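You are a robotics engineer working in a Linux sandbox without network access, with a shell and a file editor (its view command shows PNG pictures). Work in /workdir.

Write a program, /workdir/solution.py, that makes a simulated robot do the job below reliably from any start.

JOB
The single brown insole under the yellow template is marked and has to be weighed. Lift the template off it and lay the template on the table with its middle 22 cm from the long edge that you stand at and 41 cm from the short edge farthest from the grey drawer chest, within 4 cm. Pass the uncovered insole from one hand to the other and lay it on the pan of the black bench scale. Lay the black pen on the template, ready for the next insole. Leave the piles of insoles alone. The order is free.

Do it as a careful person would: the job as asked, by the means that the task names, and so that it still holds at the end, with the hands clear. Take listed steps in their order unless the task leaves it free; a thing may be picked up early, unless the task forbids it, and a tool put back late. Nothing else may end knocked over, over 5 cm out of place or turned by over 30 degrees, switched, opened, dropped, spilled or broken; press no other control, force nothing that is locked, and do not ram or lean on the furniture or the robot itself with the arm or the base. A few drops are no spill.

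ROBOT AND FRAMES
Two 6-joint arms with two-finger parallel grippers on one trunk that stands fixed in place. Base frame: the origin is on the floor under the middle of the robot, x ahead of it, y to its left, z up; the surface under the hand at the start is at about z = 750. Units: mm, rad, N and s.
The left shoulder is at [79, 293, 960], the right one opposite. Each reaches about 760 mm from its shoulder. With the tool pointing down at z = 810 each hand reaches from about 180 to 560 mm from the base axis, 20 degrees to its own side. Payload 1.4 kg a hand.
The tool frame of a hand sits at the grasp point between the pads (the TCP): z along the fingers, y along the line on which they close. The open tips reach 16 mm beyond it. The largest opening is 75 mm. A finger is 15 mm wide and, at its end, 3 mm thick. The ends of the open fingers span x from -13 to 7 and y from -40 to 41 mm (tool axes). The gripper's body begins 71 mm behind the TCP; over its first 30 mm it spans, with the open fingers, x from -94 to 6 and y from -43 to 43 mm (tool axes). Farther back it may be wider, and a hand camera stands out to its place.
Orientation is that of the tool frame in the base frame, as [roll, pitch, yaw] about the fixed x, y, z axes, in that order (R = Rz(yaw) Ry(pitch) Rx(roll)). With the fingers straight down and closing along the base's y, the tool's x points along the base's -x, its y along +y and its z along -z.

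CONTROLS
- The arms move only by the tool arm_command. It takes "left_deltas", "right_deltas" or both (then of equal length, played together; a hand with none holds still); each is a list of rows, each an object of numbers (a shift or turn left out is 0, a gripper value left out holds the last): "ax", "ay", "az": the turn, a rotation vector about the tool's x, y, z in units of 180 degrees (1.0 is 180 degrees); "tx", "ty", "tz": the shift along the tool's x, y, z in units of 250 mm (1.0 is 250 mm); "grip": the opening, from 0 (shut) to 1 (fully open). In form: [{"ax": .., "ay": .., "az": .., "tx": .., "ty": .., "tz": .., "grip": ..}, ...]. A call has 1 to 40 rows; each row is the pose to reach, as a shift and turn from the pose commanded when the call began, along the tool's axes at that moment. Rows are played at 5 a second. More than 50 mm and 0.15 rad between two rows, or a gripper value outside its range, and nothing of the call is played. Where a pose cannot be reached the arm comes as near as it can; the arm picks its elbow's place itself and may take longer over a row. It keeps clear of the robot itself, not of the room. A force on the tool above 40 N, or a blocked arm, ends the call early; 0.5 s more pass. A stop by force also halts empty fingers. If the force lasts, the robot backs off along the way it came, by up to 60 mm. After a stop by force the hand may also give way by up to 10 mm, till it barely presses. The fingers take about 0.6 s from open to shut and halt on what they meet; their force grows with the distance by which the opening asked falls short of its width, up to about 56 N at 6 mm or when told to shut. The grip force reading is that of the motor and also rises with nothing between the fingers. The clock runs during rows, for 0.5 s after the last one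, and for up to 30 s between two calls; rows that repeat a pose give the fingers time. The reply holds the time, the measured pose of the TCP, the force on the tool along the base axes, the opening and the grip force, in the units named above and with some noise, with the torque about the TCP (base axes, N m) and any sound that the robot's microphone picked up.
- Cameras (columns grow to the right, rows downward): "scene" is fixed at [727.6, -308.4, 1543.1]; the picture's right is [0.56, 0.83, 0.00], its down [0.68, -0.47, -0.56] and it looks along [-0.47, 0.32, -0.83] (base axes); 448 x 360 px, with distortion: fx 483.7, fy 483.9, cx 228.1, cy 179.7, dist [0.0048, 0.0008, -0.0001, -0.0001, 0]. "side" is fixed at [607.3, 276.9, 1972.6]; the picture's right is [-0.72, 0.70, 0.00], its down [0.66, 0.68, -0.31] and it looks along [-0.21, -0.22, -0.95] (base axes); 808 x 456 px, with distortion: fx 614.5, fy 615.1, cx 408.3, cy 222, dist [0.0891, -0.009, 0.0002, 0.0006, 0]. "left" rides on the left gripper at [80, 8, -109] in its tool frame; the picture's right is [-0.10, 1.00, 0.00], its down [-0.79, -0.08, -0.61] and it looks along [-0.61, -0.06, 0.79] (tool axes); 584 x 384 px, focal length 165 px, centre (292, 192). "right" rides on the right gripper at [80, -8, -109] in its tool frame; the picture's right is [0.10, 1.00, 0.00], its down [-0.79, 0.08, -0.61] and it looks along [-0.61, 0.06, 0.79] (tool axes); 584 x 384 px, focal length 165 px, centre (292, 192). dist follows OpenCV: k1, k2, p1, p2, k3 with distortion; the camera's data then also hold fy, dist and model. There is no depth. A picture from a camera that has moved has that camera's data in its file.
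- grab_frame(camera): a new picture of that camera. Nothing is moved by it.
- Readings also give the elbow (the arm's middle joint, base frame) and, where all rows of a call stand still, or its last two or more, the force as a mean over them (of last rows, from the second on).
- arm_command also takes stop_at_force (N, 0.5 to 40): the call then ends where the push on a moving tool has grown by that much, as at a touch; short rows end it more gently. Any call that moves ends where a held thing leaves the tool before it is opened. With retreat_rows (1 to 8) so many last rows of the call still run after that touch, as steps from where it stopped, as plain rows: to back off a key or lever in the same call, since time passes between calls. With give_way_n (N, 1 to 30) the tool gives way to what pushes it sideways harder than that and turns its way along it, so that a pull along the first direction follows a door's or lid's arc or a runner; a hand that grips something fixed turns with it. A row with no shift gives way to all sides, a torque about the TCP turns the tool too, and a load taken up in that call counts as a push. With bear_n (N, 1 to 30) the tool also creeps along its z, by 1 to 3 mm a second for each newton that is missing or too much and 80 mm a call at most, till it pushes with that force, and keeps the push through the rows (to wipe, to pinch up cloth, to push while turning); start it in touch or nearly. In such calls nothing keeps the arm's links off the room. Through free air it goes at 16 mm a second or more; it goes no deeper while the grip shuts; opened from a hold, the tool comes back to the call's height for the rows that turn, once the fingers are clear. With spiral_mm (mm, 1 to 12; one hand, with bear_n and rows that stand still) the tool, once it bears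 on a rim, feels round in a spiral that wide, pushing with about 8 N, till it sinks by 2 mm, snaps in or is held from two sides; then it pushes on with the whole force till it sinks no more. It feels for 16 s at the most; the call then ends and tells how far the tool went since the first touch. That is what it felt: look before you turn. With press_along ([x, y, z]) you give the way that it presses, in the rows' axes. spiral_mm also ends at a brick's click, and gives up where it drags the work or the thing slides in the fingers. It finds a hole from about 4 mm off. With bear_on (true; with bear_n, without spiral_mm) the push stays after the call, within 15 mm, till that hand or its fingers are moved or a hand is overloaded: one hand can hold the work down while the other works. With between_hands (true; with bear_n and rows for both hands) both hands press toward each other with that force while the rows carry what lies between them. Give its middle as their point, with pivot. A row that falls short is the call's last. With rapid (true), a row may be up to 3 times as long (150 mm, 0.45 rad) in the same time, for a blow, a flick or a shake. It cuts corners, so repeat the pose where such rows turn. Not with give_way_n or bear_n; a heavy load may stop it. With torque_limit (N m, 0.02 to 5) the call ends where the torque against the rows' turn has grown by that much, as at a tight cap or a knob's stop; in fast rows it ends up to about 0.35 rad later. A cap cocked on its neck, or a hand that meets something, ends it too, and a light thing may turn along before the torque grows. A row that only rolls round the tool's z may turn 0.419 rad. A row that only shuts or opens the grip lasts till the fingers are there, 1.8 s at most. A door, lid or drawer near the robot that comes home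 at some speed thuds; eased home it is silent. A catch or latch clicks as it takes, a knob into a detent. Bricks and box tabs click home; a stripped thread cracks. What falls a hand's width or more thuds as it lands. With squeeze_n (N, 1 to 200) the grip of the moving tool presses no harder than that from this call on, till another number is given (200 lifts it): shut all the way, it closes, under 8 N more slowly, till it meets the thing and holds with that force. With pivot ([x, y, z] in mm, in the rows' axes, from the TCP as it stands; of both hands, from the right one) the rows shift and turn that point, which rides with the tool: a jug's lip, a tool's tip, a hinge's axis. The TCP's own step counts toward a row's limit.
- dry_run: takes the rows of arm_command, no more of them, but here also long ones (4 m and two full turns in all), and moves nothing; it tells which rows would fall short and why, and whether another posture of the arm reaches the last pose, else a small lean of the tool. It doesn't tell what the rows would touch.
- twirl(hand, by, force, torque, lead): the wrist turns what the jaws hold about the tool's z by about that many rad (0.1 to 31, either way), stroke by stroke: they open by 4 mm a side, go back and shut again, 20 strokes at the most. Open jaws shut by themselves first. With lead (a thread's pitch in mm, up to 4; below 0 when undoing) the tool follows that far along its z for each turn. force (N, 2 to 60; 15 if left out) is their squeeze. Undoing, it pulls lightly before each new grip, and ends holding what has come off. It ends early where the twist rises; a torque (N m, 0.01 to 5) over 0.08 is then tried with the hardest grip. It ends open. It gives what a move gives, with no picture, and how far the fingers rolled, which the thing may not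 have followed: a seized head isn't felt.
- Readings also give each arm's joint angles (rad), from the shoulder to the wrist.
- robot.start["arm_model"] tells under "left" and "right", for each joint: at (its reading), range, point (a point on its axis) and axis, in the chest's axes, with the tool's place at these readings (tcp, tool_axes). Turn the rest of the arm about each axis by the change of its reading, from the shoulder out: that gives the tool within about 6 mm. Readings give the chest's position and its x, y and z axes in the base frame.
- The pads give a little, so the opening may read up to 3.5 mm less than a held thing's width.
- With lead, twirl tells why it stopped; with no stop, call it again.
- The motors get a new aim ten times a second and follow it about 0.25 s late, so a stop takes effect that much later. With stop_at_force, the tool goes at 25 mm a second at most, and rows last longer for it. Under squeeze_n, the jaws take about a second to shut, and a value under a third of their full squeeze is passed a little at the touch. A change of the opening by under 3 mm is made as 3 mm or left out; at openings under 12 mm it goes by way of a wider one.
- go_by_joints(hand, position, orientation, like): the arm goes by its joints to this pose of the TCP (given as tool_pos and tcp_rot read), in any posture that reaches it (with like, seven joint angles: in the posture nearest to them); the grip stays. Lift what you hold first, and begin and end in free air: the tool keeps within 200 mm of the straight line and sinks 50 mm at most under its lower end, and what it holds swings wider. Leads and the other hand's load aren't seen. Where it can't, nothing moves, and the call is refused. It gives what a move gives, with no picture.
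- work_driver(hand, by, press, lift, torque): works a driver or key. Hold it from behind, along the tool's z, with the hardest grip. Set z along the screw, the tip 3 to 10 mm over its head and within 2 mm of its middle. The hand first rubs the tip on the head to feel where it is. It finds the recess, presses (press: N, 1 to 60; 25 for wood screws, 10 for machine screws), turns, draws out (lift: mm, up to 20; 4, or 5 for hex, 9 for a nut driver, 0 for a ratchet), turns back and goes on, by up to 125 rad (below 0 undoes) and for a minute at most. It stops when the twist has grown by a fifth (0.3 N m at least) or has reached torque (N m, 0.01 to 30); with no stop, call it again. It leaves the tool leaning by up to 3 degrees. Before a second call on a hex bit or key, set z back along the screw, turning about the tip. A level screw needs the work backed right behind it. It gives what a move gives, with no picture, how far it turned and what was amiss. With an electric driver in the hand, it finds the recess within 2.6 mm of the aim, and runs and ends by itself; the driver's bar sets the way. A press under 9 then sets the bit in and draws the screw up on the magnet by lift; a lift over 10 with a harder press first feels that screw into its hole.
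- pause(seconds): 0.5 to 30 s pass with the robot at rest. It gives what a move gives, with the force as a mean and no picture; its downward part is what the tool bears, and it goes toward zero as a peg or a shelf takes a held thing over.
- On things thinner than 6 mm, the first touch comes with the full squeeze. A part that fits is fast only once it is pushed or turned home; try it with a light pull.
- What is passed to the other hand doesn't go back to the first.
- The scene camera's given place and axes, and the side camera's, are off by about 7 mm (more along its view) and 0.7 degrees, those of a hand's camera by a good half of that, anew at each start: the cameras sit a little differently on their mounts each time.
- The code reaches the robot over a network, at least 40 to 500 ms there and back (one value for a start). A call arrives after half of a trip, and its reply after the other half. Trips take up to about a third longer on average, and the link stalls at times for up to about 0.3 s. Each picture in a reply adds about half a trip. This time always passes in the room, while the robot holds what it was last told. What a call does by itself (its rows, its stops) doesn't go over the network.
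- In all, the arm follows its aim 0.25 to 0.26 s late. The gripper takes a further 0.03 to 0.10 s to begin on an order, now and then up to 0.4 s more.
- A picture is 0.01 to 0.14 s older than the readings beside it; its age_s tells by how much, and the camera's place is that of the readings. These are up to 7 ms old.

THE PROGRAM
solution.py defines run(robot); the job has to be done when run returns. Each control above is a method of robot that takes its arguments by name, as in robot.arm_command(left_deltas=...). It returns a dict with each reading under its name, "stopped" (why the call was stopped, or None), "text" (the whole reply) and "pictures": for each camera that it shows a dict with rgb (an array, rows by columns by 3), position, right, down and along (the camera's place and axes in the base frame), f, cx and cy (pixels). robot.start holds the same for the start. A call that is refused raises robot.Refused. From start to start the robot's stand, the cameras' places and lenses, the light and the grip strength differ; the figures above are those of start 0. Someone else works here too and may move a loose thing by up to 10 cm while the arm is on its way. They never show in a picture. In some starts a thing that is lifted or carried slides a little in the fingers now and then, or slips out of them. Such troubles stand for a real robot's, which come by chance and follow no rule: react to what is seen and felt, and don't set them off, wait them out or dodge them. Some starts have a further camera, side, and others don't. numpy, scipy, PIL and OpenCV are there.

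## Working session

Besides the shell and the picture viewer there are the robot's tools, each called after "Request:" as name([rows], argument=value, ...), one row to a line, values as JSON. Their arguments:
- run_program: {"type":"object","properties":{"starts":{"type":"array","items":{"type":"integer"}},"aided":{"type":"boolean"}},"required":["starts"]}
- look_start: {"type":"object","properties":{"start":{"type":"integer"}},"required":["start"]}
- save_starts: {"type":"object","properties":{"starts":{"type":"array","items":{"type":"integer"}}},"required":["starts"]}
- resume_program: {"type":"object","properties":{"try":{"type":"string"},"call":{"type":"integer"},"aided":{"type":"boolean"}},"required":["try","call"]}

Start 0 reads:
clock: 0.0
left_tool_pos: [360.1, 164.1, 930.0]
left_tcp_rot: [3.138, 0.009, 3.138]
left_force: [-0.2, 0.5, -1.3]
left_ft_torque: [0.0, 0.0, 0.0]
left_opening: 75.0
left_grasp_force: 0.0
left_joint angles: [0.38, 0.382, 0.0, 1.564, 1.189, 1.578, 0.377]
left_elbow: [170.0, 256.0, 1205.1]
right_tool_pos: [253.0, -102.1, 1015.4]
right_tcp_rot: [3.136, 0.0, -3.141]
right_force: [0.9, 0.7, -0.2]
right_ft_torque: [0.02, -0.02, 0.0]
right_opening: 75.0
right_grasp_force: 0.0
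right_joint angles: [0.693, 0.145, 0.0, 1.529, 1.464, 1.566, 0.693]
right_elbow: [104.9, -263.1, 1220.9]
chest position: [-0.1, -0.1, 960.0]
chest axes: [[1.0, 0.0, 0.0], [0.0, 1.0, 0.0], [0.0, 0.0, 1.0]]
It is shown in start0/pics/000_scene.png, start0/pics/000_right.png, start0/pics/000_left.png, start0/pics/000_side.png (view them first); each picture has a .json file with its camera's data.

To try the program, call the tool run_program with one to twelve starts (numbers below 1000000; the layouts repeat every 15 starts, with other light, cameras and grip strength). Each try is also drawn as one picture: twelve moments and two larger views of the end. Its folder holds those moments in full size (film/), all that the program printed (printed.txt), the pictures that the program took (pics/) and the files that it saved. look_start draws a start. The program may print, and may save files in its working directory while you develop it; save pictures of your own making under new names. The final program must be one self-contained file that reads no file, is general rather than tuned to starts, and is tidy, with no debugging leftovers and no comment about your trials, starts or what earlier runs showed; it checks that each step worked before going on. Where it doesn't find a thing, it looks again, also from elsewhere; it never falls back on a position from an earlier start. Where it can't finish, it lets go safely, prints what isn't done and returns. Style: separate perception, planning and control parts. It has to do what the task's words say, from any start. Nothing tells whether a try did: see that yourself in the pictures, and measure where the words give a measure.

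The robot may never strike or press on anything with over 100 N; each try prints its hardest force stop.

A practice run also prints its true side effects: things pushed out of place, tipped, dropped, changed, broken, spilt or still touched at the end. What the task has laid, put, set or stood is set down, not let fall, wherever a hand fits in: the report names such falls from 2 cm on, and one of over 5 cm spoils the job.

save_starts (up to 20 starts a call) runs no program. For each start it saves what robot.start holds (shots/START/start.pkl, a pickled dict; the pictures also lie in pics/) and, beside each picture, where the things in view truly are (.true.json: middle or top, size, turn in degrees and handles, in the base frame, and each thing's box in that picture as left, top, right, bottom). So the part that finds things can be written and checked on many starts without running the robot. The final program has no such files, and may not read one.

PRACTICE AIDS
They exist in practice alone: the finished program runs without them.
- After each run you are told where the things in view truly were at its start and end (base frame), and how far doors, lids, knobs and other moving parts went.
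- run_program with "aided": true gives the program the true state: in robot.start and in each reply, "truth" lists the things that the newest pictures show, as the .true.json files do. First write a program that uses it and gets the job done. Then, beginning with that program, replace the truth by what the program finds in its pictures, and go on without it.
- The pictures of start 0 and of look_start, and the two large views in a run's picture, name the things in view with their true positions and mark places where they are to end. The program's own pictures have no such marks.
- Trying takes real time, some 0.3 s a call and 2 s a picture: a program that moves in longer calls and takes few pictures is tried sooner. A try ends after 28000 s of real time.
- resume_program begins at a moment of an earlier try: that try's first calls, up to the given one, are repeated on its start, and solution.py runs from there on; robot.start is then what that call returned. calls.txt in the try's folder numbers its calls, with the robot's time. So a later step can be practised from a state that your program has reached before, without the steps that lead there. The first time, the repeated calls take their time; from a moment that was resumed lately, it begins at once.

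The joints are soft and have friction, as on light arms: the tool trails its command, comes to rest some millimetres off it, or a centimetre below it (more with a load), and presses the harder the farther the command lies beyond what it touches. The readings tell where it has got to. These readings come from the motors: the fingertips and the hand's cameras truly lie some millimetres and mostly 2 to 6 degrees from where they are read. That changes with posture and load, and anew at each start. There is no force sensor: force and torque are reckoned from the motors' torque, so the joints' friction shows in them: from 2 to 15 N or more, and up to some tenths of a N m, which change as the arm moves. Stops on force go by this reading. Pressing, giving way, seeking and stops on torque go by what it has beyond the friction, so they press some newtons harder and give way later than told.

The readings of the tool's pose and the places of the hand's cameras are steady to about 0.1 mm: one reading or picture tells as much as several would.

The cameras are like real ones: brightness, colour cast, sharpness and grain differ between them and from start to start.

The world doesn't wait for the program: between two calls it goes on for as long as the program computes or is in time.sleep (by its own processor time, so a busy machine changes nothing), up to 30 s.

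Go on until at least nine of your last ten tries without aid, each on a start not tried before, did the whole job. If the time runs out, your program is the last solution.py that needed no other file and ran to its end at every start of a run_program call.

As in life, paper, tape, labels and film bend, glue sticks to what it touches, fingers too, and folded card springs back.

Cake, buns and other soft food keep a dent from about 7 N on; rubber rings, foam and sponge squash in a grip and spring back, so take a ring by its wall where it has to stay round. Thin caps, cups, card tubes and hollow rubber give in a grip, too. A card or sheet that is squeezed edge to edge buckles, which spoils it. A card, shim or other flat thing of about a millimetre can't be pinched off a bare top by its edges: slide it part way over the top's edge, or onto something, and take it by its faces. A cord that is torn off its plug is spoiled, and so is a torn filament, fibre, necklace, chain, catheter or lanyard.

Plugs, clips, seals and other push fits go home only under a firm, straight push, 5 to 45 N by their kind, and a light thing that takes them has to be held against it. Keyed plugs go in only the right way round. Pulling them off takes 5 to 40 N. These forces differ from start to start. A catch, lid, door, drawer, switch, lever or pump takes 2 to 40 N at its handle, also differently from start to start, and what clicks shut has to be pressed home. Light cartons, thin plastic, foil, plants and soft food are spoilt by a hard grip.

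```bash
cd /workdir; ls -laR . | head -50; nproc; free -g; python3 -V
```

```text
.:
total 16
drwxr-xr-x  4 agent agent 4096 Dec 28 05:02 .
drwxr-xr-x 22 root  root  4096 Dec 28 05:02 ..
drwxr-xr-x  2 agent agent 4096 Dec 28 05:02 pics
drwxr-xr-x  3 agent agent 4096 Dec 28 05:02 start0

./pics:
total 8
drwxr-xr-x 2 agent agent 4096 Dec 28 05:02 .
drwxr-xr-x 4 agent agent 4096 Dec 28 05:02 ..

./start0:
total 12
drwxr-xr-x 3 agent agent 4096 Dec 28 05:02 .
drwxr-xr-x 4 agent agent 4096 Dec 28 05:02 ..
drwxr-xr-x 2 agent agent 4096 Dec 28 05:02 pics

./start0/pics:
total 1408
drwxr-xr-x 2 agent agent   4096 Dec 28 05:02 .
drwxr-xr-x 3 agent agent   4096 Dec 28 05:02 ..
-rw-r--r-- 1 agent agent    193 Jan  1  1970 000_left.json
-rw-r--r-- 1 agent agent 388501 Jan  1  1970 000_left.png
-rw-r--r-- 1 agent agent    194 Jan  1  1970 000_right.json
-rw-r--r-- 1 agent agent 315437 Jan  1  1970 000_right.png
-rw-r--r-- 1 agent agent    275 Jan  1  1970 000_scene.json
-rw-r--r-- 1 agent agent 226845 Jan  1  1970 000_scene.png
-rw-r--r-- 1 agent agent    271 Jan  1  1970 000_side.json
-rw-r--r-- 1 agent agent 477743 Jan  1  1970 000_side.png
2
               total        used        free      shared  buff/cache   available
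Mem:               3           0           3           0           0           3
Swap:              0           0           0
Python 3.13.15
```

View /workdir/start0/pics/000_scene.png

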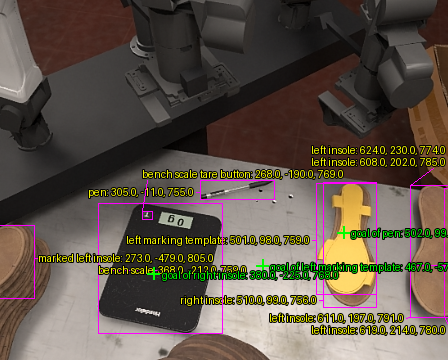

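View /workdir/start0/pics/000_side.png

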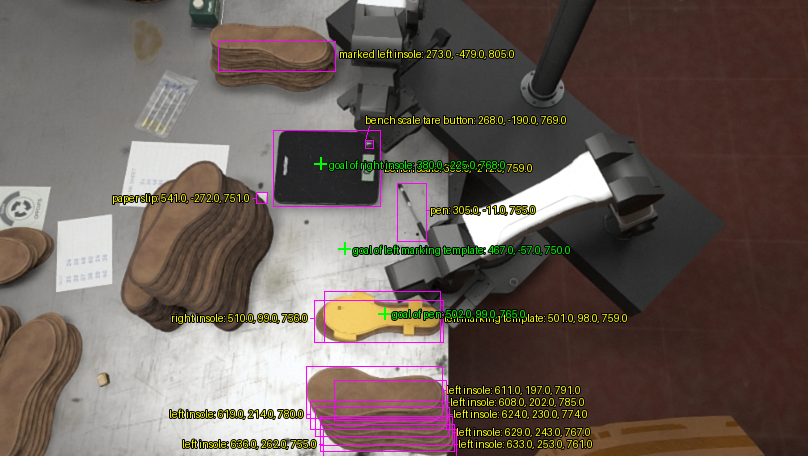

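View /workdir/start0/pics/000_left.png

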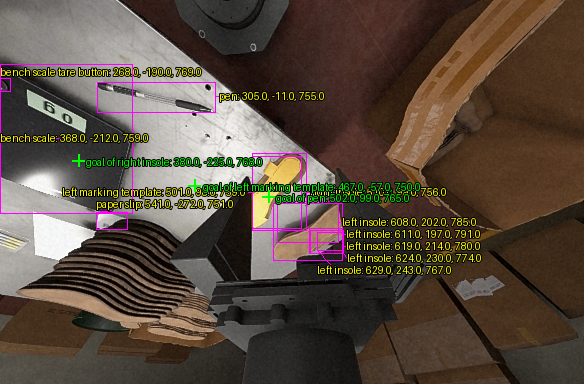

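View /workdir/start0/pics/000_right.png

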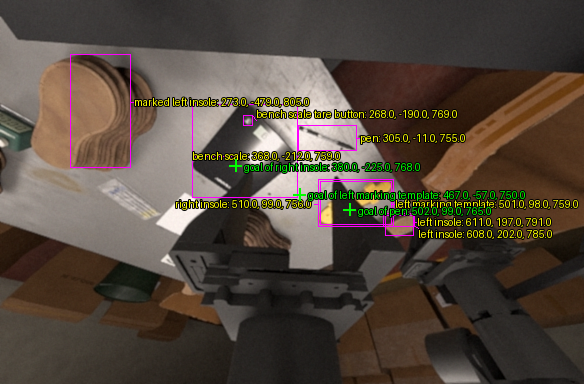

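Request:
save_starts(starts=[0,1,2,3,4,5,6,7,8,9,10,11,12,13,14,15,16,17,18,19])

```text
shots/0: start.pkl, pics/000_scene.true.json, pics/000_right.true.json, pics/000_left.true.json, pics/000_side.true.json
shots/1: start.pkl, pics/000_scene.true.json, pics/000_right.true.json, pics/000_left.true.json, pics/000_side.true.json
shots/2: start.pkl, pics/000_scene.true.json, pics/000_right.true.json, pics/000_left.true.json, pics/000_side.true.json
shots/3: start.pkl, pics/000_scene.true.json, pics/000_right.true.json, pics/000_left.true.json, pics/000_side.true.json
shots/4: start.pkl, pics/000_scene.true.json, pics/000_right.true.json, pics/000_left.true.json, pics/000_side.true.json
shots/5: start.pkl, pics/000_scene.true.json, pics/000_right.true.json, pics/000_left.true.json, pics/000_side.true.json
shots/6: start.pkl, pics/000_scene.true.json, pics/000_right.true.json, pics/000_left.true.json, pics/000_side.true.json
shots/7: start.pkl, pics/000_scene.true.json, pics/000_right.true.json, pics/000_left.true.json, pics/000_side.true.json
shots/8: start.pkl, pics/000_scene.true.json, pics/000_right.true.json, pics/000_left.true.json, pics/000_side.true.json
shots/9: start.pkl, pics/000_scene.true.json, pics/000_right.true.json, pics/000_left.true.json, pics/000_side.true.json
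shots/10: start.pkl, pics/000_scene.true.json, pics/000_right.true.json, pics/000_left.true.json, pics/000_side.true.json
shots/11: start.pkl, pics/000_scene.true.json, pics/000_right.true.json, pics/000_left.true.json, pics/000_side.true.json
shots/12: start.pkl, pics/000_scene.true.json, pics/000_right.true.json, pics/000_left.true.json, pics/000_side.true.json
shots/13: start.pkl, pics/000_scene.true.json, pics/000_right.true.json, pics/000_left.true.json, pics/000_side.true.json
shots/14: start.pkl, pics/000_scene.true.json, pics/000_right.true.json, pics/000_left.true.json, pics/000_side.true.json
shots/15: start.pkl, pics/000_scene.true.json, pics/000_right.true.json, pics/000_left.true.json, pics/000_side.true.json
shots/16: start.pkl, pics/000_scene.true.json, pics/000_right.true.json, pics/000_left.true.json, pics/000_side.true.json
shots/17: start.pkl, pics/000_scene.true.json, pics/000_right.true.json, pics/000_left.true.json, pics/000_side.true.json
shots/18: start.pkl, pics/000_scene.true.json, pics/000_right.true.json, pics/000_left.true.json, pics/000_side.true.json
shots/19: start.pkl, pics/000_scene.true.json, pics/000_right.true.json, pics/000_left.true.json, pics/000_side.true.json
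```

```bash
cd /workdir; cat start0/pics/*.json; ls -R shots | head -40; pip list 2>/dev/null
```

```text
{"position": [279.0, 172.1, 1038.8], "right": [0.0983, 0.9951, 0.0046], "down": [0.7814, -0.08, 0.619], "along": [0.6163, -0.0572, -0.7854], "f": 165.0, "cx": 292.0, "cy": 192.0, "age_s": 0.05}{"position": [173.4, -110.4, 1124.5], "right": [-0.0995, 0.995, 0.0059], "down": [0.787, 0.075, 0.6124], "along": [0.6088, 0.0656, -0.7906], "f": 165.0, "cx": 292.0, "cy": 192.0, "age_s": 0.041}{"position": [727.6, -308.4, 1543.1], "right": [0.5645, 0.8255, 0.0], "down": [0.6813, -0.4659, -0.5646], "along": [-0.4661, 0.3187, -0.8254], "f": 483.7, "cx": 228.1, "cy": 179.7, "fy": 483.9, "dist": [0.0048, 0.0008, -0.0001, -0.0001, 0], "model": "radial", "age_s": 0.045}{"position": [607.3, 276.9, 1972.6], "right": [-0.7171, 0.697, 0.0], "down": [0.6632, 0.6823, -0.3074], "along": [-0.2143, -0.2204, -0.9516], "f": 614.5, "cx": 408.3, "cy": 222.0, "fy": 615.1, "dist": [0.0891, -0.009, 0.0002, 0.0006, 0], "model": "radial", "age_s": 0.05}shots:
0
1
10
11
12
13
14
15
16
17
18
19
2
3
4
5
6
7
8
9

shots/0:
pics
start.pkl

shots/0/pics:
000_left.json
000_left.png
000_left.true.json
000_right.json
000_right.png
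000_right.true.json
000_scene.json
000_scene.png
000_scene.true.json
000_side.json
000_side.png
000_side.true.json
```

```bash
cd /workdir; cat shots/0/pics/000_side.true.json; echo; cat shots/0/pics/000_scene.true.json; echo; python3 -c "
import pickle
d=pickle.load(open('shots/0/start.pkl','rb'))
for k,v in d.items():
    if k=='pictures':
        for c,p in v.items(): print(c,{a:(b if a!='rgb' else b.shape) for a,b in p.items()})
    else: print(k,repr(v))
"; python3 -c "import cv2,scipy,numpy;print(cv2.__version__,scipy.__version__,numpy.__version__)"; python3 -c "import matplotlib"; python3 -c "import sklearn"; python3 -c "import torch"
```

```text
{"time_s": 0.0, "things": [{"name": "left marking template", "centre": [501.0, 98.0, 759.0], "size": [231.0, 108.0, 13.0], "yaw": -45.0, "tilt": 3, "foot_top_z": [749.0, 769.0], "box": [324, 291, 440, 342]}, {"name": "table marking spot", "top": [481.0, -85.0, 750.0], "size": [480.0, 220.0], "yaw": -135.0}, {"name": "right insole", "centre": [510.0, 99.0, 756.0], "size": [254.0, 92.0, 11.0], "yaw": -45.0, "tilt": 0, "foot_top_z": [750.0, 761.0], "box": [314, 300, 443, 342]}, {"name": "bench scale pan", "top": [380.0, -225.0, 768.0], "size": [146.0, 140.0], "yaw": -135.0}, {"name": "pen", "centre": [305.0, -11.0, 755.0], "size": [150.0, 10.0, 10.0], "yaw": -108.0, "tilt": 0, "foot_top_z": [750.0, 761.0], "box": [397, 183, 426, 241]}, {"name": "bench scale tare button", "centre": [268.0, -190.0, 769.0], "handles": [[268.0, -190.0, 771.0]], "moves": "slides", "axis": [0.0, 0.0, -1.0], "now": -0.0, "shut_open": [0.0, 2.0], "box": [365, 140, 373, 148]}, {"name": "left insole", "centre": [611.0, 197.0, 791.0], "size": [254.0, 92.0, 11.0], "yaw": -45.0, "tilt": 1, "foot_top_z": [784.0, 798.0], "box": [306, 366, 442, 418]}, {"name":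 "left insole", "centre": [608.0, 202.0, 785.0], "size": [254.0, 92.0, 11.0], "yaw": -45.0, "tilt": 1, "foot_top_z": [778.0, 792.0], "box": [334, 380, 446, 420]}, {"name": "bench scale", "centre": [368.0, -212.0, 759.0], "size": [170.0, 220.0, 18.0], "yaw": -135.0, "tilt": 0, "foot_top_z": [750.0, 768.0], "box": [273, 130, 380, 206]}, {"name": "left insole", "centre": [619.0, 214.0, 780.0], "size": [254.0, 92.0, 11.0], "yaw": -47.0, "tilt": 1, "foot_top_z": [773.0, 786.0], "box": [310, 401, 446, 429]}, {"name": "left insole", "centre": [624.0, 230.0, 774.0], "size": [254.0, 92.0, 11.0], "yaw": -49.0, "tilt": 1, "foot_top_z": [767.0, 780.0], "box": [315, 407, 449, 436]}, {"name": "left insole", "centre": [629.0, 243.0, 767.0], "size": [254.0, 92.0, 11.0], "yaw": -51.0, "tilt": 1, "foot_top_z": [761.0, 774.0], "box": [320, 416, 452, 445]}, {"name": "left insole", "centre": [633.0, 253.0, 761.0], "size": [254.0, 92.0, 11.0], "yaw": -51.0, "tilt": 0, "foot_top_z": [755.0, 768.0], "box": [320, 424, 454, 451]}, {"name": "left insole", "centre": [636.0, 262.0, 755.0], "size": [254.0, 92.0, 11.0], "yaw": -52.0, "tilt": 0, "foot_top_z": [749.0, 762.0], "box": [323, 429, 456, 456]}, {"name": "paper slip", "centre": [541.0, -272.0, 751.0], "corners": [[549.0, -316.0, 750.0], [585.0, -281.0, 750.0], [532.0, -228.0, 750.0], [497.0, -264.0, 750.0]], "top_z": 751.0, "own_corners": [[532.0, -228.0, 750.0], [497.0, -264.0, 750.0], [549.0, -316.0, 750.0], [585.0, -281.0, 750.0]], "lies_open": 1.0, "box": [256, 192, 267, 203]}, {"name": "marked left insole", "centre": [273.0, -479.0, 805.0], "size": [254.0, 92.0, 11.0], "yaw": 136.0, "tilt": 1, "foot_top_z": [797.0, 813.0], "box": [218, 41, 335, 71]}]}
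{"time_s": 0.0, "things": [{"name": "left marking template", "centre": [501.0, 98.0, 759.0], "size": [231.0, 108.0, 13.0], "yaw": -45.0, "tilt": 3, "foot_top_z": [749.0, 769.0], "box": [316, 183, 376, 294]}, {"name": "table marking spot", "top": [481.0, -85.0, 750.0], "size": [480.0, 220.0], "yaw": -135.0}, {"name": "right insole", "centre": [510.0, 99.0, 756.0], "size": [254.0, 92.0, 11.0], "yaw": -45.0, "tilt": 0, "foot_top_z": [750.0, 761.0], "box": [323, 182, 376, 307]}, {"name": "bench scale pan", "top": [380.0, -225.0, 768.0], "size": [146.0, 140.0], "yaw": -135.0}, {"name": "pen", "centre": [305.0, -11.0, 755.0], "size": [150.0, 10.0, 10.0], "yaw": -108.0, "tilt": 0, "foot_top_z": [750.0, 761.0], "box": [200, 180, 274, 199]}, {"name": "bench scale tare button", "centre": [268.0, -190.0, 769.0], "handles": [[268.0, -190.0, 771.0]], "moves": "slides", "axis": [0.0, 0.0, -1.0], "now": -0.0, "shut_open": [0.0, 2.0], "box": [142, 211, 152, 219]}, {"name": "left insole", "centre": [611.0, 197.0, 791.0], "size": [254.0, 92.0, 11.0], "yaw": -45.0, "tilt": 1, "foot_top_z": [784.0, 798.0], "box": [410, 185, 457, 317]}, {"name": "left insole", "centre": [608.0, 202.0, 785.0], "size": [254.0, 92.0, 11.0], "yaw": -45.0, "tilt": 1, "foot_top_z": [778.0, 792.0], "box": [410, 185, 456, 265]}, {"name": "bench scale", "centre": [368.0, -212.0, 759.0], "size": [170.0, 220.0, 18.0], "yaw": -135.0, "tilt": 0, "foot_top_z": [750.0, 768.0], "box": [98, 203, 222, 333]}, {"name": "left insole", "centre": [619.0, 214.0, 780.0], "size": [254.0, 92.0, 11.0], "yaw": -47.0, "tilt": 1, "foot_top_z": [773.0, 786.0], "box": [444, 188, 457, 317]}, {"name": "left insole", "centre": [624.0, 230.0, 774.0], "size": [254.0, 92.0, 11.0], "yaw": -49.0, "tilt": 1, "foot_top_z": [767.0, 780.0], "box": [448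, 188, 457, 194]}, {"name": "left insole", "centre": [629.0, 243.0, 767.0], "size": [254.0, 92.0, 11.0], "yaw": -51.0, "tilt": 1, "foot_top_z": [761.0, 774.0]}, {"name": "left insole", "centre": [633.0, 253.0, 761.0], "size": [254.0, 92.0, 11.0], "yaw": -51.0, "tilt": 0, "foot_top_z": [755.0, 768.0]}, {"name": "left insole", "centre": [636.0, 262.0, 755.0], "size": [254.0, 92.0, 11.0], "yaw": -52.0, "tilt": 0, "foot_top_z": [749.0, 762.0]}, {"name": "paper slip", "centre": [541.0, -272.0, 751.0], "corners": [[549.0, -316.0, 750.0], [585.0, -281.0, 750.0], [532.0, -228.0, 750.0], [497.0, -264.0, 750.0]], "top_z": 751.0, "own_corners": [[532.0, -228.0, 750.0], [497.0, -264.0, 750.0], [549.0, -316.0, 750.0], [585.0, -281.0, 750.0]], "lies_open": 1.0}, {"name": "marked left insole", "centre": [273.0, -479.0, 805.0], "size": [254.0, 92.0, 11.0], "yaw": 136.0, "tilt": 1, "foot_top_z": [797.0, 813.0], "box": [-1, 225, 34, 298]}]}
stopped None
text 'clock: 0.0\nleft_tool_pos: [360.1, 164.1, 930.0]\nleft_tcp_rot: [3.138, 0.009, 3.138]\nleft_force: [-0.2, 0.5, -1.3]\nleft_ft_torque: [0.0, 0.0, 0.0]\nleft_opening: 75.0\nleft_grasp_force: 0.0\nleft_joint angles: [0.38, 0.382, 0.0, 1.564, 1.189, 1.578, 0.377]\nleft_elbow: [170.0, 256.0, 1205.1]\nright_tool_pos: [253.0, -102.1, 1015.4]\nright_tcp_rot: [3.136, 0.0, -3.141]\nright_force: [0.9, 0.7, -0.2]\nright_ft_torque: [0.02, -0.02, 0.0]\nright_opening: 75.0\nright_grasp_force: 0.0\nright_joint angles: [0.693, 0.145, 0.0, 1.529, 1.464, 1.566, 0.693]\nright_elbow: [104.9, -263.1, 1220.9]\nchest position: [-0.1, -0.1, 960.0]\nchest axes: [[1.0, 0.0, 0.0], [0.0, 1.0, 0.0], [0.0, 0.0, 1.0]]'
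clock 0.0
left_tool_pos [360.1, 164.1, 930.0]
left_tcp_rot [3.138, 0.009, 3.138]
left_force [-0.2, 0.5, -1.3]
left_ft_torque [0.0, 0.0, 0.0]
left_opening 75.0
left_grasp_force 0.0
left_joint angles [0.38, 0.382, 0.0, 1.564, 1.189, 1.578, 0.377]
left_elbow [170.0, 256.0, 1205.1]
right_tool_pos [253.0, -102.1, 1015.4]
right_tcp_rot [3.136, 0.0, -3.141]
right_force [0.9, 0.7, -0.2]
right_ft_torque [0.02, -0.02, 0.0]
right_opening 75.0
right_grasp_force 0.0
right_joint angles [0.693, 0.145, 0.0, 1.529, 1.464, 1.566, 0.693]
right_elbow [104.9, -263.1, 1220.9]
chest position [-0.1, -0.1, 960.0]
chest axes [[1.0, 0.0, 0.0], [0.0, 1.0, 0.0], [0.0, 0.0, 1.0]]
scene {'position': array([ 727.6, -308.4, 1543.1]), 'right': array([0.5645, 0.8255, 0.    ]), 'down': array([ 0.6813, -0.4659, -0.5646]), 'along': array([-0.4661,  0.3187, -0.8254]), 'f': 483.7, 'cx': 228.1, 'cy': 179.7, 'fy': 483.9, 'dist': array([ 0.0048,  0.0008, -0.0001, -0.0001,  0.    ]), 'model': 'radial', 'age_s': 0.045, 'rgb': (360, 448, 3)}
right {'position': array([ 173.4, -110.4, 1124.5]), 'right': array([-0.0995,  0.995 ,  0.0059]), 'down': array([0.787 , 0.075 , 0.6124]), 'along': array([ 0.6088,  0.0656, -0.7906]), 'f': 165.0, 'cx': 292.0, 'cy': 192.0, 'age_s': 0.041, 'rgb': (384, 584, 3)}
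left {'position': array([ 279. ,  172.1, 1038.8]), 'right': array([0.0983, 0.9951, 0.0046]), 'down': array([ 0.7814, -0.08  ,  0.619 ]), 'along': array([ 0.6163, -0.0572, -0.7854]), 'f': 165.0, 'cx': 292.0, 'cy': 192.0, 'age_s': 0.05, 'rgb': (384, 584, 3)}
side {'position': array([ 607.3,  276.9, 1972.6]), 'right': array([-0.7171,  0.697 ,  0.    ]), 'down': array([ 0.6632,  0.6823, -0.3074]), 'along': array([-0.2143, -0.2204, -0.9516]), 'f': 614.5, 'cx': 408.3, 'cy': 222.0, 'fy': 615.1, 'dist': array([ 0.0891, -0.009 ,  0.0002,  0.0006,  0.    ]), 'model': 'radial', 'age_s': 0.05, 'rgb': (456, 808, 3)}
arm_model {'left': {'at': [0.37978, 0.38275, 0.0, 1.56382, 1.18822, 1.57778, 0.37682], 'range': [[-2.58309, 3.01942], [-1.53589, 2.05949], [0.0, 0.0], [0.03491, 3.05433], [-1.53589, 1.53589], [0.03491, 3.10669], [-2.05949, 2.05949]], 'point': [[60.0, 300.0, -40.9], [78.6, 292.6, 0.0], [78.6, 292.6, 0.0], [170.1, 256.0, 244.9], [402.3, 163.4, 210.8], [439.4, 148.6, 137.1], [403.0, 163.4, 101.5]], 'axis': [[0.0, 0.0, -1.0], [0.3707, 0.9288, 0.0], [0.0, 0.0, 0.0], [0.3707, 0.9288, 0.0], [0.3707, 0.9288, 0.0], [0.9287, -0.3707, 0.0067], [-0.0088, -0.004, 1.0]], 'slides': [False, False, False, False, False, False, False], 'tcp': [360.2, 164.0, -29.9], 'tool_axes': [[-1.0, 0.003, -0.0088], [0.0029, 1.0, 0.004], [0.0088, 0.004, -1.0]]}, 'right': {'at': [0.69307, 0.14451, 0.0, 1.52961, 1.46398, 1.56591, 0.69307], 'range': [[-2.58309, 3.01942], [-1.53589, 2.05949], [0.0, 0.0], [0.03491, 3.05433], [-1.53589, 1.53589], [0.03491, 3.10669], [-2.05949, 2.05949]], 'point': [[60.0, -300.0, -40.9], [75.4, -287.2, 0.0], [75.4, -287.2, 0.0], [104.6, -262.9, 261.3], [296.8, -103.3, 295.7], [327.4, -77.9, 221.8], [297.0, -102.9, 186.4]], 'axis': [[0.0, 0.0, 1.0], [-0.6389, 0.7693, 0.0], [0.0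, 0.0, 0.0], [-0.6389, 0.7693, 0.0], [-0.6389, 0.7693, 0.0], [-0.7693, -0.6389, -0.0035], [-0.0004, 0.0061, -1.0]], 'slides': [False, False, False, False, False, False, False], 'tcp': [253.0, -102.1, 55.4], 'tool_axes': [[-1.0, 0.0, 0.0004], [0.0, 1.0, 0.0061], [-0.0004, 0.0061, -1.0]]}}
4.12.0 1.16.1 2.3.5Traceback (most recent call last):
  File "<string>", line 1, in <module>
    import matplotlib
ModuleNotFoundError: No module named 'matplotlib'
Traceback (most recent call last):
  File "<string>", line 1, in <module>
    import sklearn
ModuleNotFoundError: No module named 'sklearn'
Traceback (most recent call last):
  File "<string>", line 1, in <module>
    import torch
ModuleNotFoundError: No module named 'torch'
```

```bash
cd /workdir; mkdir -p dev/out; cat > dev/summ.py <<'E'
import pickle,json,glob,numpy as np,cv2,sys
def truth(s):
    T={}
    for f in glob.glob(f'/workdir/shots/{s}/pics/*.true.json'):
        for t in json.load(open(f))['things']:
            k=t['name']
            if k=='left insole': k+=str(t['centre'][2])
            T[k]=t
    return T
if __name__=='__main__':
  for s in range(20):
    d=pickle.load(open(f'/workdir/shots/{s}/start.pkl','rb'))
    T=truth(s)
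    print(s,list(d['pictures']),d['left_tool_pos'],d['right_tool_pos'],d['chest position'])
    for k,t in T.items():
        if k.startswith('left insole') and not k.endswith(max(x for x in T if x.startswith('left insole'))[-5:]): continue
        print('   ',k,t.get('centre',t.get('top')),t.get('size'),t.get('yaw'),t.get('tilt'))
E
python3 dev/summ.py
```

```text
0 ['scene', 'right', 'left', 'side'] [360.1, 164.1, 930.0] [253.0, -102.1, 1015.4] [-0.1, -0.1, 960.0]
    left marking template [501.0, 98.0, 759.0] [231.0, 108.0, 13.0] -45.0 3
    table marking spot [481.0, -85.0, 750.0] [480.0, 220.0] -135.0 None
    right insole [510.0, 99.0, 756.0] [254.0, 92.0, 11.0] -45.0 0
    bench scale pan [380.0, -225.0, 768.0] [146.0, 140.0] -135.0 None
    pen [305.0, -11.0, 755.0] [150.0, 10.0, 10.0] -108.0 0
    bench scale tare button [268.0, -190.0, 769.0] None None None
    left insole791.0 [611.0, 197.0, 791.0] [254.0, 92.0, 11.0] -45.0 1
    bench scale [368.0, -212.0, 759.0] [170.0, 220.0, 18.0] -135.0 0
    paper slip [541.0, -272.0, 751.0] None None None
    marked left insole [273.0, -479.0, 805.0] [254.0, 92.0, 11.0] 136.0 1
1 ['scene', 'right', 'left', 'side'] [338.5, 203.8, 929.2] [267.7, -65.6, 995.3] [-0.1, 0.1, 959.9]
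    left marking template [607.0, 205.0, 759.0] [231.0, 108.0, 13.0] -45.0 3
    table marking spot [587.0, 21.0, 750.0] [480.0, 220.0] -135.0 None
    right insole [616.0, 206.0, 756.0] [254.0, 92.0, 11.0] -45.0 0
    bench scale pan [487.0, -119.0, 768.0] [146.0, 140.0] -135.0 None
    pen [412.0, 95.0, 755.0] [150.0, 10.0, 10.0] -108.0 0
    bench scale tare button [374.0, -84.0, 769.0] None None None
    bench scale [474.0, -106.0, 759.0] [170.0, 220.0, 18.0] -135.0 0
    marked left insole [400.0, -376.0, 775.0] [254.0, 92.0, 11.0] 136.0 0
2 ['scene', 'right', 'left', 'side'] [276.9, 439.8, 979.5] [341.6, -193.5, 929.4] [-0.1, -0.0, 959.9]
    left marking template [608.0, 63.0, 759.0] [231.0, 108.0, 13.0] -45.0 3
    table marking spot [587.0, -120.0, 750.0] [480.0, 220.0] -135.0 None
    right insole [616.0, 64.0, 756.0] [254.0, 92.0, 11.0] -45.0 0
    bench scale pan [486.0, -260.0, 768.0] [146.0, 140.0] -135.0 None
    pen [412.0, -47.0, 755.0] [150.0, 10.0, 10.0] -108.0 0
    bench scale tare button [374.0, -226.0, 769.0] None None None
    bench scale [474.0, -247.0, 759.0] [170.0, 220.0, 18.0] -135.0 0
    marked left insole [400.0, -517.0, 775.0] [254.0, 92.0, 11.0] 136.0 0
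3 ['scene', 'right', 'left', 'side'] [288.7, 166.1, 985.8] [314.1, -109.3, 979.0] [0.0, -0.0, 960.1]
    left marking template [537.0, 134.0, 759.0] [231.0, 108.0, 13.0] -45.0 3
    table marking spot [516.0, -49.0, 750.0] [480.0, 220.0] -135.0 None
    right insole [545.0, 135.0, 756.0] [254.0, 92.0, 11.0] -45.0 0
    bench scale pan [416.0, -190.0, 768.0] [146.0, 140.0] -135.0 None
    pen [341.0, 24.0, 755.0] [150.0, 10.0, 10.0] -108.0 0
    bench scale tare button [303.0, -155.0, 769.0] None None None
    bench scale [403.0, -177.0, 759.0] [170.0, 220.0, 18.0] -135.0 0
    paper slip [576.0, -237.0, 751.0] None None None
    marked left insole [327.0, -450.0, 787.0] [254.0, 92.0, 11.0] 138.0 1
4 ['scene', 'right', 'left', 'side'] [336.1, 511.7, 930.6] [368.8, -140.8, 930.1] [0.1, 0.2, 960.0]
    left marking template [572.0, 98.0, 759.0] [231.0, 108.0, 13.0] -45.0 3
    table marking spot [552.0, -85.0, 750.0] [480.0, 220.0] -135.0 None
    right insole [580.0, 99.0, 756.0] [254.0, 92.0, 11.0] -45.0 0
    bench scale pan [451.0, -225.0, 768.0] [146.0, 140.0] -135.0 None
    pen [376.0, -11.0, 755.0] [150.0, 10.0, 10.0] -108.0 0
    bench scale tare button [339.0, -190.0, 769.0] None None None
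    bench scale [438.0, -212.0, 759.0] [170.0, 220.0, 18.0] -135.0 0
    paper slip [612.0, -272.0, 751.0] None None None
    marked left insole [344.0, -489.0, 818.0] [254.0, 92.0, 11.0] 132.0 1
    wedge insole [713.0, -209.0, 828.0] [262.0, 92.0, 19.0] -145.0 1
5 ['scene', 'right', 'left', 'side'] [391.1, 205.7, 930.1] [367.6, -143.2, 929.5] [0.0, 0.0, 960.0]
    left marking template [572.0, 169.0, 759.0] [231.0, 108.0, 13.0] -45.0 3
    table marking spot [552.0, -14.0, 750.0] [480.0, 220.0] -135.0 None
    right insole [580.0, 170.0, 756.0] [254.0, 92.0, 11.0] -45.0 0
    bench scale pan [451.0, -154.0, 768.0] [146.0, 140.0] -135.0 None
    pen [376.0, 59.0, 755.0] [150.0, 10.0, 10.0] -108.0 0
    bench scale tare button [339.0, -120.0, 769.0] None None None
    bench scale [438.0, -141.0, 759.0] [170.0, 220.0, 18.0] -135.0 0
    marked left insole [370.0, -414.0, 781.0] [254.0, 92.0, 11.0] 138.0 0
6 ['scene', 'right', 'left', 'side'] [270.0, 451.6, 998.3] [350.5, -179.8, 929.5] [-0.0, 0.0, 960.0]
    left marking template [501.0, 98.0, 759.0] [231.0, 108.0, 13.0] -45.0 3
    table marking spot [481.0, -85.0, 750.0] [480.0, 220.0] -135.0 None
    right insole [510.0, 99.0, 756.0] [254.0, 92.0, 11.0] -45.0 0
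    bench scale pan [380.0, -225.0, 768.0] [146.0, 140.0] -135.0 None
    pen [305.0, -11.0, 755.0] [150.0, 10.0, 10.0] -108.0 0
    bench scale [368.0, -212.0, 759.0] [170.0, 220.0, 18.0] -135.0 0
    bench scale tare button [268.0, -190.0, 769.0] None None None
    paper slip [541.0, -272.0, 751.0] None None None
    wedge insole [638.0, -186.0, 797.0] [262.0, 92.0, 19.0] -146.0 1
7 ['scene', 'right', 'left', 'side'] [235.3, 491.9, 1001.3] [319.1, -99.2, 930.7] [0.1, -0.2, 960.1]
    left marking template [607.0, 205.0, 759.0] [231.0, 108.0, 13.0] -45.0 3
    table marking spot [587.0, 21.0, 750.0] [480.0, 220.0] -135.0 None
    right insole [616.0, 206.0, 756.0] [254.0, 92.0, 11.0] -45.0 0
    bench scale pan [487.0, -119.0, 768.0] [146.0, 140.0] -135.0 None
    pen [412.0, 95.0, 755.0] [150.0, 10.0, 10.0] -108.0 0
    bench scale tare button [374.0, -84.0, 769.0] None None None
    bench scale [474.0, -106.0, 759.0] [170.0, 220.0, 18.0] -135.0 0
    marked left insole [400.0, -376.0, 775.0] [254.0, 92.0, 11.0] 136.0 0
8 ['scene', 'right', 'left', 'side'] [364.6, 146.9, 930.0] [351.3, -179.2, 929.9] [-0.0, 0.2, 959.9]
    left marking template [608.0, 63.0, 759.0] [231.0, 108.0, 13.0] -45.0 3
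    table marking spot [587.0, -120.0, 750.0] [480.0, 220.0] -135.0 None
    right insole [616.0, 64.0, 756.0] [254.0, 92.0, 11.0] -45.0 0
    bench scale pan [486.0, -260.0, 768.0] [146.0, 140.0] -135.0 None
    pen [412.0, -47.0, 755.0] [150.0, 10.0, 10.0] -108.0 0
    bench scale tare button [374.0, -226.0, 769.0] None None None
    bench scale [474.0, -247.0, 759.0] [170.0, 220.0, 18.0] -135.0 0
    marked left insole [400.0, -517.0, 775.0] [254.0, 92.0, 11.0] 136.0 0
9 ['scene', 'right', 'left', 'side'] [323.8, 534.8, 926.5] [359.8, -159.4, 930.0] [0.1, -0.0, 959.9]
    left marking template [537.0, 134.0, 759.0] [231.0, 108.0, 13.0] -45.0 3
    table marking spot [516.0, -49.0, 750.0] [480.0, 220.0] -135.0 None
    right insole [545.0, 135.0, 756.0] [254.0, 92.0, 11.0] -45.0 0
    bench scale pan [416.0, -190.0, 768.0] [146.0, 140.0] -135.0 None
    pen [341.0, 24.0, 755.0] [150.0, 10.0, 10.0] -108.0 0
    bench scale tare button [303.0, -155.0, 769.0] None None None
    bench scale [403.0, -177.0, 759.0] [170.0, 220.0, 18.0] -135.0 0
    paper slip [576.0, -237.0, 751.0] None None None
    marked left insole [327.0, -450.0, 787.0] [254.0, 92.0, 11.0] 138.0 1
10 ['scene', 'right', 'left', 'side'] [270.2, 456.3, 1000.4] [309.6, -127.8, 1008.4] [-0.0, -0.1, 959.9]
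    left marking template [572.0, 99.0, 759.0] [231.0, 108.0, 13.0] -45.0 3
    table marking spot [552.0, -85.0, 750.0] [480.0, 220.0] -135.0 None
    right insole [580.0, 100.0, 756.0] [254.0, 92.0, 11.0] -45.0 0
    bench scale pan [451.0, -225.0, 768.0] [146.0, 140.0] -135.0 None
    pen [376.0, -11.0, 755.0] [150.0, 10.0, 10.0] -108.0 0
    bench scale tare button [339.0, -190.0, 769.0] None None None
    bench scale [438.0, -212.0, 759.0] [170.0, 220.0, 18.0] -135.0 0
    marked left insole [371.0, -485.0, 781.0] [254.0, 92.0, 11.0] 138.0 0
11 ['scene', 'right', 'left', 'side'] [304.6, 550.1, 932.0] [324.1, -77.7, 930.2] [-0.1, 0.2, 960.0]
    left marking template [572.0, 169.0, 759.0] [231.0, 108.0, 13.0] -45.0 3
    table marking spot [552.0, -14.0, 750.0] [480.0, 220.0] -135.0 None
    right insole [580.0, 170.0, 756.0] [254.0, 92.0, 11.0] -45.0 0
    bench scale pan [451.0, -154.0, 768.0] [146.0, 140.0] -135.0 None
    pen [376.0, 59.0, 755.0] [150.0, 10.0, 10.0] -108.0 0
    bench scale tare button [339.0, -120.0, 769.0] None None None
    bench scale [438.0, -141.0, 759.0] [170.0, 220.0, 18.0] -135.0 0
    marked left insole [365.0, -411.0, 775.0] [254.0, 92.0, 11.0] 136.0 0
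12 ['scene', 'right', 'left', 'side'] [356.4, 171.1, 930.3] [306.2, -130.3, 961.3] [-0.1, -0.1, 960.1]
    left marking template [572.0, 99.0, 759.0] [231.0, 108.0, 13.0] -45.0 3
    table marking spot [552.0, -85.0, 750.0] [480.0, 220.0] -135.0 None
    right insole [580.0, 100.0, 756.0] [254.0, 92.0, 11.0] -45.0 0
    bench scale pan [451.0, -225.0, 768.0] [146.0, 140.0] -135.0 None
    pen [376.0, -11.0, 755.0] [150.0, 10.0, 10.0] -108.0 0
    bench scale tare button [339.0, -190.0, 769.0] None None None
    bench scale [438.0, -212.0, 759.0] [170.0, 220.0, 18.0] -135.0 0
    left insole791.0 [681.0, 197.0, 791.0] [254.0, 92.0, 11.0] -45.0 1
    marked left insole [359.0, -467.0, 768.0] [254.0, 92.0, 11.0] 137.0 0
13 ['scene', 'right', 'left', 'side'] [327.2, 217.7, 951.3] [266.4, -56.2, 983.0] [-0.0, -0.0, 960.0]
    left marking template [572.0, 169.0, 759.0] [231.0, 108.0, 13.0] -45.0 3
    table marking spot [552.0, -14.0, 750.0] [480.0, 220.0] -135.0 None
    right insole [580.0, 170.0, 756.0] [254.0, 92.0, 11.0] -45.0 0
    bench scale pan [451.0, -154.0, 768.0] [146.0, 140.0] -135.0 None
    pen [376.0, 59.0, 755.0] [150.0, 10.0, 10.0] -108.0 0
    bench scale tare button [339.0, -119.0, 769.0] None None None
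    bench scale [438.0, -141.0, 759.0] [170.0, 220.0, 18.0] -135.0 0
    marked left insole [356.0, -416.0, 799.0] [254.0, 92.0, 11.0] 135.0 1
    left insole791.0 [681.0, 267.0, 791.0] [254.0, 92.0, 11.0] -45.0 1
14 ['scene', 'right', 'left', 'side'] [245.7, 481.0, 960.0] [264.2, -65.9, 984.3] [0.1, 0.1, 959.9]
    left marking template [572.0, 169.0, 759.0] [231.0, 108.0, 13.0] -45.0 3
    table marking spot [552.0, -14.0, 750.0] [480.0, 220.0] -135.0 None
    right insole [580.0, 170.0, 756.0] [254.0, 92.0, 11.0] -45.0 0
    bench scale pan [451.0, -154.0, 768.0] [146.0, 140.0] -135.0 None
    pen [376.0, 59.0, 755.0] [150.0, 10.0, 10.0] -108.0 0
    bench scale tare button [339.0, -119.0, 769.0] None None None
    bench scale [438.0, -141.0, 759.0] [170.0, 220.0, 18.0] -135.0 0
    marked left insole [365.0, -411.0, 775.0] [254.0, 92.0, 11.0] 136.0 0
15 ['scene', 'right', 'left', 'side'] [268.5, 451.2, 965.5] [303.6, -136.3, 1015.3] [-0.1, -0.1, 960.0]
    left marking template [501.0, 99.0, 759.0] [231.0, 108.0, 13.0] -45.0 3
    table marking spot [481.0, -85.0, 750.0] [480.0, 220.0] -135.0 None
    right insole [510.0, 100.0, 756.0] [254.0, 92.0, 11.0] -45.0 0
    bench scale pan [380.0, -225.0, 768.0] [146.0, 140.0] -135.0 None
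    pen [305.0, -11.0, 755.0] [150.0, 10.0, 10.0] -108.0 0
    bench scale tare button [268.0, -190.0, 769.0] None None None
    bench scale [368.0, -212.0, 759.0] [170.0, 220.0, 18.0] -135.0 0
    paper slip [541.0, -272.0, 751.0] None None None
    wedge insole [640.0, -194.0, 805.0] [262.0, 92.0, 19.0] -143.0 1
16 ['scene', 'right', 'left', 'side'] [280.5, 182.4, 1026.0] [373.4, -127.6, 929.7] [0.0, 0.1, 959.9]
    left marking template [608.0, 205.0, 759.0] [231.0, 108.0, 13.0] -45.0 3
    table marking spot [587.0, 21.0, 750.0] [480.0, 220.0] -135.0 None
    right insole [616.0, 206.0, 756.0] [254.0, 92.0, 11.0] -45.0 0
    bench scale pan [486.0, -119.0, 768.0] [146.0, 140.0] -135.0 None
    pen [412.0, 95.0, 755.0] [150.0, 10.0, 10.0] -108.0 0
    bench scale tare button [374.0, -84.0, 769.0] None None None
    bench scale [474.0, -106.0, 759.0] [170.0, 220.0, 18.0] -135.0 0
    marked left insole [406.0, -379.0, 781.0] [254.0, 92.0, 11.0] 138.0 0
17 ['scene', 'right', 'left', 'side'] [351.5, 496.3, 927.1] [296.8, -151.9, 967.8] [0.2, -0.0, 960.0]
    left marking template [608.0, 63.0, 759.0] [231.0, 108.0, 13.0] -45.0 3
    table marking spot [587.0, -120.0, 750.0] [480.0, 220.0] -135.0 None
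    right insole [616.0, 64.0, 756.0] [254.0, 92.0, 11.0] -45.0 0
    bench scale pan [486.0, -260.0, 768.0] [146.0, 140.0] -135.0 None
    pen [412.0, -47.0, 755.0] [150.0, 10.0, 10.0] -108.0 0
    bench scale tare button [374.0, -226.0, 769.0] None None None
    bench scale [474.0, -247.0, 759.0] [170.0, 220.0, 18.0] -135.0 0
    marked left insole [400.0, -517.0, 775.0] [254.0, 92.0, 11.0] 136.0 0
18 ['scene', 'right', 'left', 'side'] [342.6, 197.9, 961.1] [356.6, -167.8, 952.4] [-0.1, 0.1, 959.9]
    left marking template [537.0, 134.0, 759.0] [231.0, 108.0, 13.0] -45.0 3
    table marking spot [516.0, -49.0, 750.0] [480.0, 220.0] -135.0 None
    right insole [545.0, 135.0, 756.0] [254.0, 92.0, 11.0] -45.0 0
    bench scale pan [416.0, -190.0, 768.0] [146.0, 140.0] -135.0 None
    pen [341.0, 24.0, 755.0] [150.0, 10.0, 10.0] -108.0 0
    bench scale tare button [303.0, -155.0, 769.0] None None None
    bench scale [403.0, -177.0, 759.0] [170.0, 220.0, 18.0] -135.0 0
    paper slip [576.0, -237.0, 751.0] None None None
    marked left insole [327.0, -450.0, 787.0] [254.0, 92.0, 11.0] 138.0 1
19 ['scene', 'right', 'left', 'side'] [358.1, 168.0, 930.0] [304.3, -137.5, 962.0] [0.1, -0.1, 959.9]
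    left marking template [572.0, 98.0, 759.0] [231.0, 108.0, 13.0] -45.0 3
    table marking spot [552.0, -85.0, 750.0] [480.0, 220.0] -135.0 None
    right insole [580.0, 99.0, 756.0] [254.0, 92.0, 11.0] -45.0 0
    bench scale pan [451.0, -225.0, 768.0] [146.0, 140.0] -135.0 None
    pen [376.0, -11.0, 755.0] [150.0, 10.0, 10.0] -108.0 0
    bench scale tare button [339.0, -190.0, 769.0] None None None
    bench scale [438.0, -212.0, 759.0] [170.0, 220.0, 18.0] -135.0 0
    left insole791.0 [681.0, 197.0, 791.0] [254.0, 92.0, 11.0] -45.0 1
    marked left insole [349.0, -492.0, 812.0] [254.0, 92.0, 11.0] 132.0 1
```

```bash
cd /workdir; cat > dev/mont.py <<'E'
import pickle,numpy as np,cv2,sys
for cam,cols in (('scene',4),('side',3),('left',3),('right',3)):
    ims=[]
    for s in range(15):
        d=pickle.load(open(f'/workdir/shots/{s}/start.pkl','rb'))
        if cam in d['pictures']:
            im=d['pictures'][cam]['rgb'][:,:,::-1].copy()
            print(cam,s,im.shape,d['pictures'][cam]['f'],d['pictures'][cam]['position'])
            H,W={'scene':(360,448),'side':(342,606),'left':(384,584),'right':(384,584)}[cam]
            im=cv2.resize(im,(W,H))
            cv2.putText(im,str(s),(5,25),0,0.9,(0,255,0),2)
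            ims.append(im)
    while len(ims)%cols: ims.append(ims[0]*0)
    cv2.imwrite(f'/workdir/dev/out/m_{cam}.png',np.vstack([np.hstack(ims[i:i+cols]) for i in range(0,len(ims),cols)]))
E
python3 dev/mont.py
```

```text
scene 0 (360, 448, 3) 483.7 [ 727.6 -308.4 1543.1]
scene 1 (360, 448, 3) 483.7 [1295.2  -60.4 1678.3]
scene 2 (360, 448, 3) 411.9 [ 640.7 -639.7 1426.3]
scene 3 (360, 448, 3) 425.2 [ 621.4 -608.3 1344.5]
scene 4 (360, 448, 3) 483.7 [ 870.6  511.6 1495.1]
scene 5 (360, 448, 3) 465.6 [ 965.  -150.3 1453.3]
scene 6 (360, 448, 3) 463.9 [ 746.5  512.5 1483. ]
scene 7 (360, 448, 3) 483.7 [1311.5  -82.3 1642.2]
scene 8 (360, 448, 3) 428.2 [ 764.5 -544.8 1456.3]
scene 9 (360, 448, 3) 483.7 [ 302.6  598.4 1635.4]
scene 10 (360, 448, 3) 441.0 [ 890.4 -112.7 1573.2]
scene 11 (360, 448, 3) 483.7 [1407.2  248.1 1537.1]
scene 12 (360, 448, 3) 472.6 [1052.8   74.5 1371.2]
scene 13 (360, 448, 3) 483.7 [1274.4 -208.2 1627.4]
scene 14 (360, 448, 3) 417.1 [1084.4  129.9 1343.1]
side 0 (456, 808, 3) 614.5 [ 607.3  276.9 1972.6]
side 1 (456, 808, 3) 614.5 [ 670.8 -104.3 2016.7]
side 2 (456, 808, 3) 573.6 [ 541.9    9.2 1778.2]
side 3 (456, 808, 3) 456.8 [ 490.7   57.9 1678.6]
side 4 (456, 808, 3) 614.5 [ 645.2  137.3 2124.1]
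side 5 (456, 808, 3) 614.5 [ 579.1 -184.2 2013.2]
side 6 (456, 808, 3) 546.2 [  83.7  -20.1 1755.1]
side 7 (456, 808, 3) 586.7 [ 428.6  453.3 1712.7]
side 8 (456, 808, 3) 614.5 [ 852.2 -218.1 1970.1]
side 9 (456, 808, 3) 614.5 [  34.7   75.8 1752. ]
side 10 (456, 808, 3) 614.5 [ 615.8  294.9 2075.9]
side 11 (456, 808, 3) 504.8 [ 396.7   52.4 1800. ]
side 12 (456, 808, 3) 455.5 [ 527.4   53.4 1682.2]
side 13 (456, 808, 3) 590.9 [ 572.7  -76.9 1672.6]
side 14 (456, 808, 3) 569.9 [ 556.5  331.1 1706.9]
left 0 (384, 584, 3) 165.0 [ 279.   172.1 1038.8]
left 1 (384, 584, 3) 165.0 [ 258.8  210.8 1038.4]
left 2 (384, 584, 3) 165.0 [ 197.3  445.5 1089.1]
left 3 (384, 584, 3) 165.0 [ 209.3  175.3 1095.3]
left 4 (384, 584, 3) 165.0 [ 254.9  517.5 1039.8]
left 5 (384, 584, 3) 165.0 [ 309.5  212.8 1039.1]
left 6 (384, 584, 3) 165.0 [ 189.6  458.3 1107.9]
left 7 (384, 584, 3) 165.0 [ 156.1  497.4 1109.3]
left 8 (384, 584, 3) 165.0 [ 284.5  154.4 1038.6]
left 9 (384, 584, 3) 165.0 [ 243.3  541.  1036.4]
left 10 (384, 584, 3) 165.0 [ 188.7  463.3 1108.9]
left 11 (384, 584, 3) 165.0 [ 223.4  555.9 1041.3]
left 12 (384, 584, 3) 165.0 [ 276.1  179.7 1038.8]
left 13 (384, 584, 3) 165.0 [ 247.4  225.1 1061.4]
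left 14 (384, 584, 3) 165.0 [ 165.2  487.5 1069.4]
right 0 (384, 584, 3) 165.0 [ 173.4 -110.4 1124.5]
right 1 (384, 584, 3) 165.0 [ 186.   -75.8 1103.2]
right 2 (384, 584, 3) 165.0 [ 262.  -202.  1039.4]
right 3 (384, 584, 3) 165.0 [ 234.5 -118.7 1088.4]
right 4 (384, 584, 3) 165.0 [ 288.  -149.5 1039. ]
right 5 (384, 584, 3) 165.0 [ 287.3 -150.8 1038.9]
right 6 (384, 584, 3) 165.0 [ 270.9 -187.6 1038.9]
right 7 (384, 584, 3) 165.0 [ 237.7 -108.3 1039.3]
right 8 (384, 584, 3) 165.0 [ 270.6 -189.2 1038.7]
right 9 (384, 584, 3) 165.0 [ 279.4 -167.5 1039.1]
right 10 (384, 584, 3) 165.0 [ 229.1 -135.5 1116.7]
right 11 (384, 584, 3) 165.0 [ 243.6  -86.1 1038.9]
right 12 (384, 584, 3) 165.0 [ 226.7 -139.5 1070.5]
right 13 (384, 584, 3) 165.0 [ 186.4  -64.8 1092.3]
right 14 (384, 584, 3) 165.0 [ 183.8  -74.5 1093.3]
```

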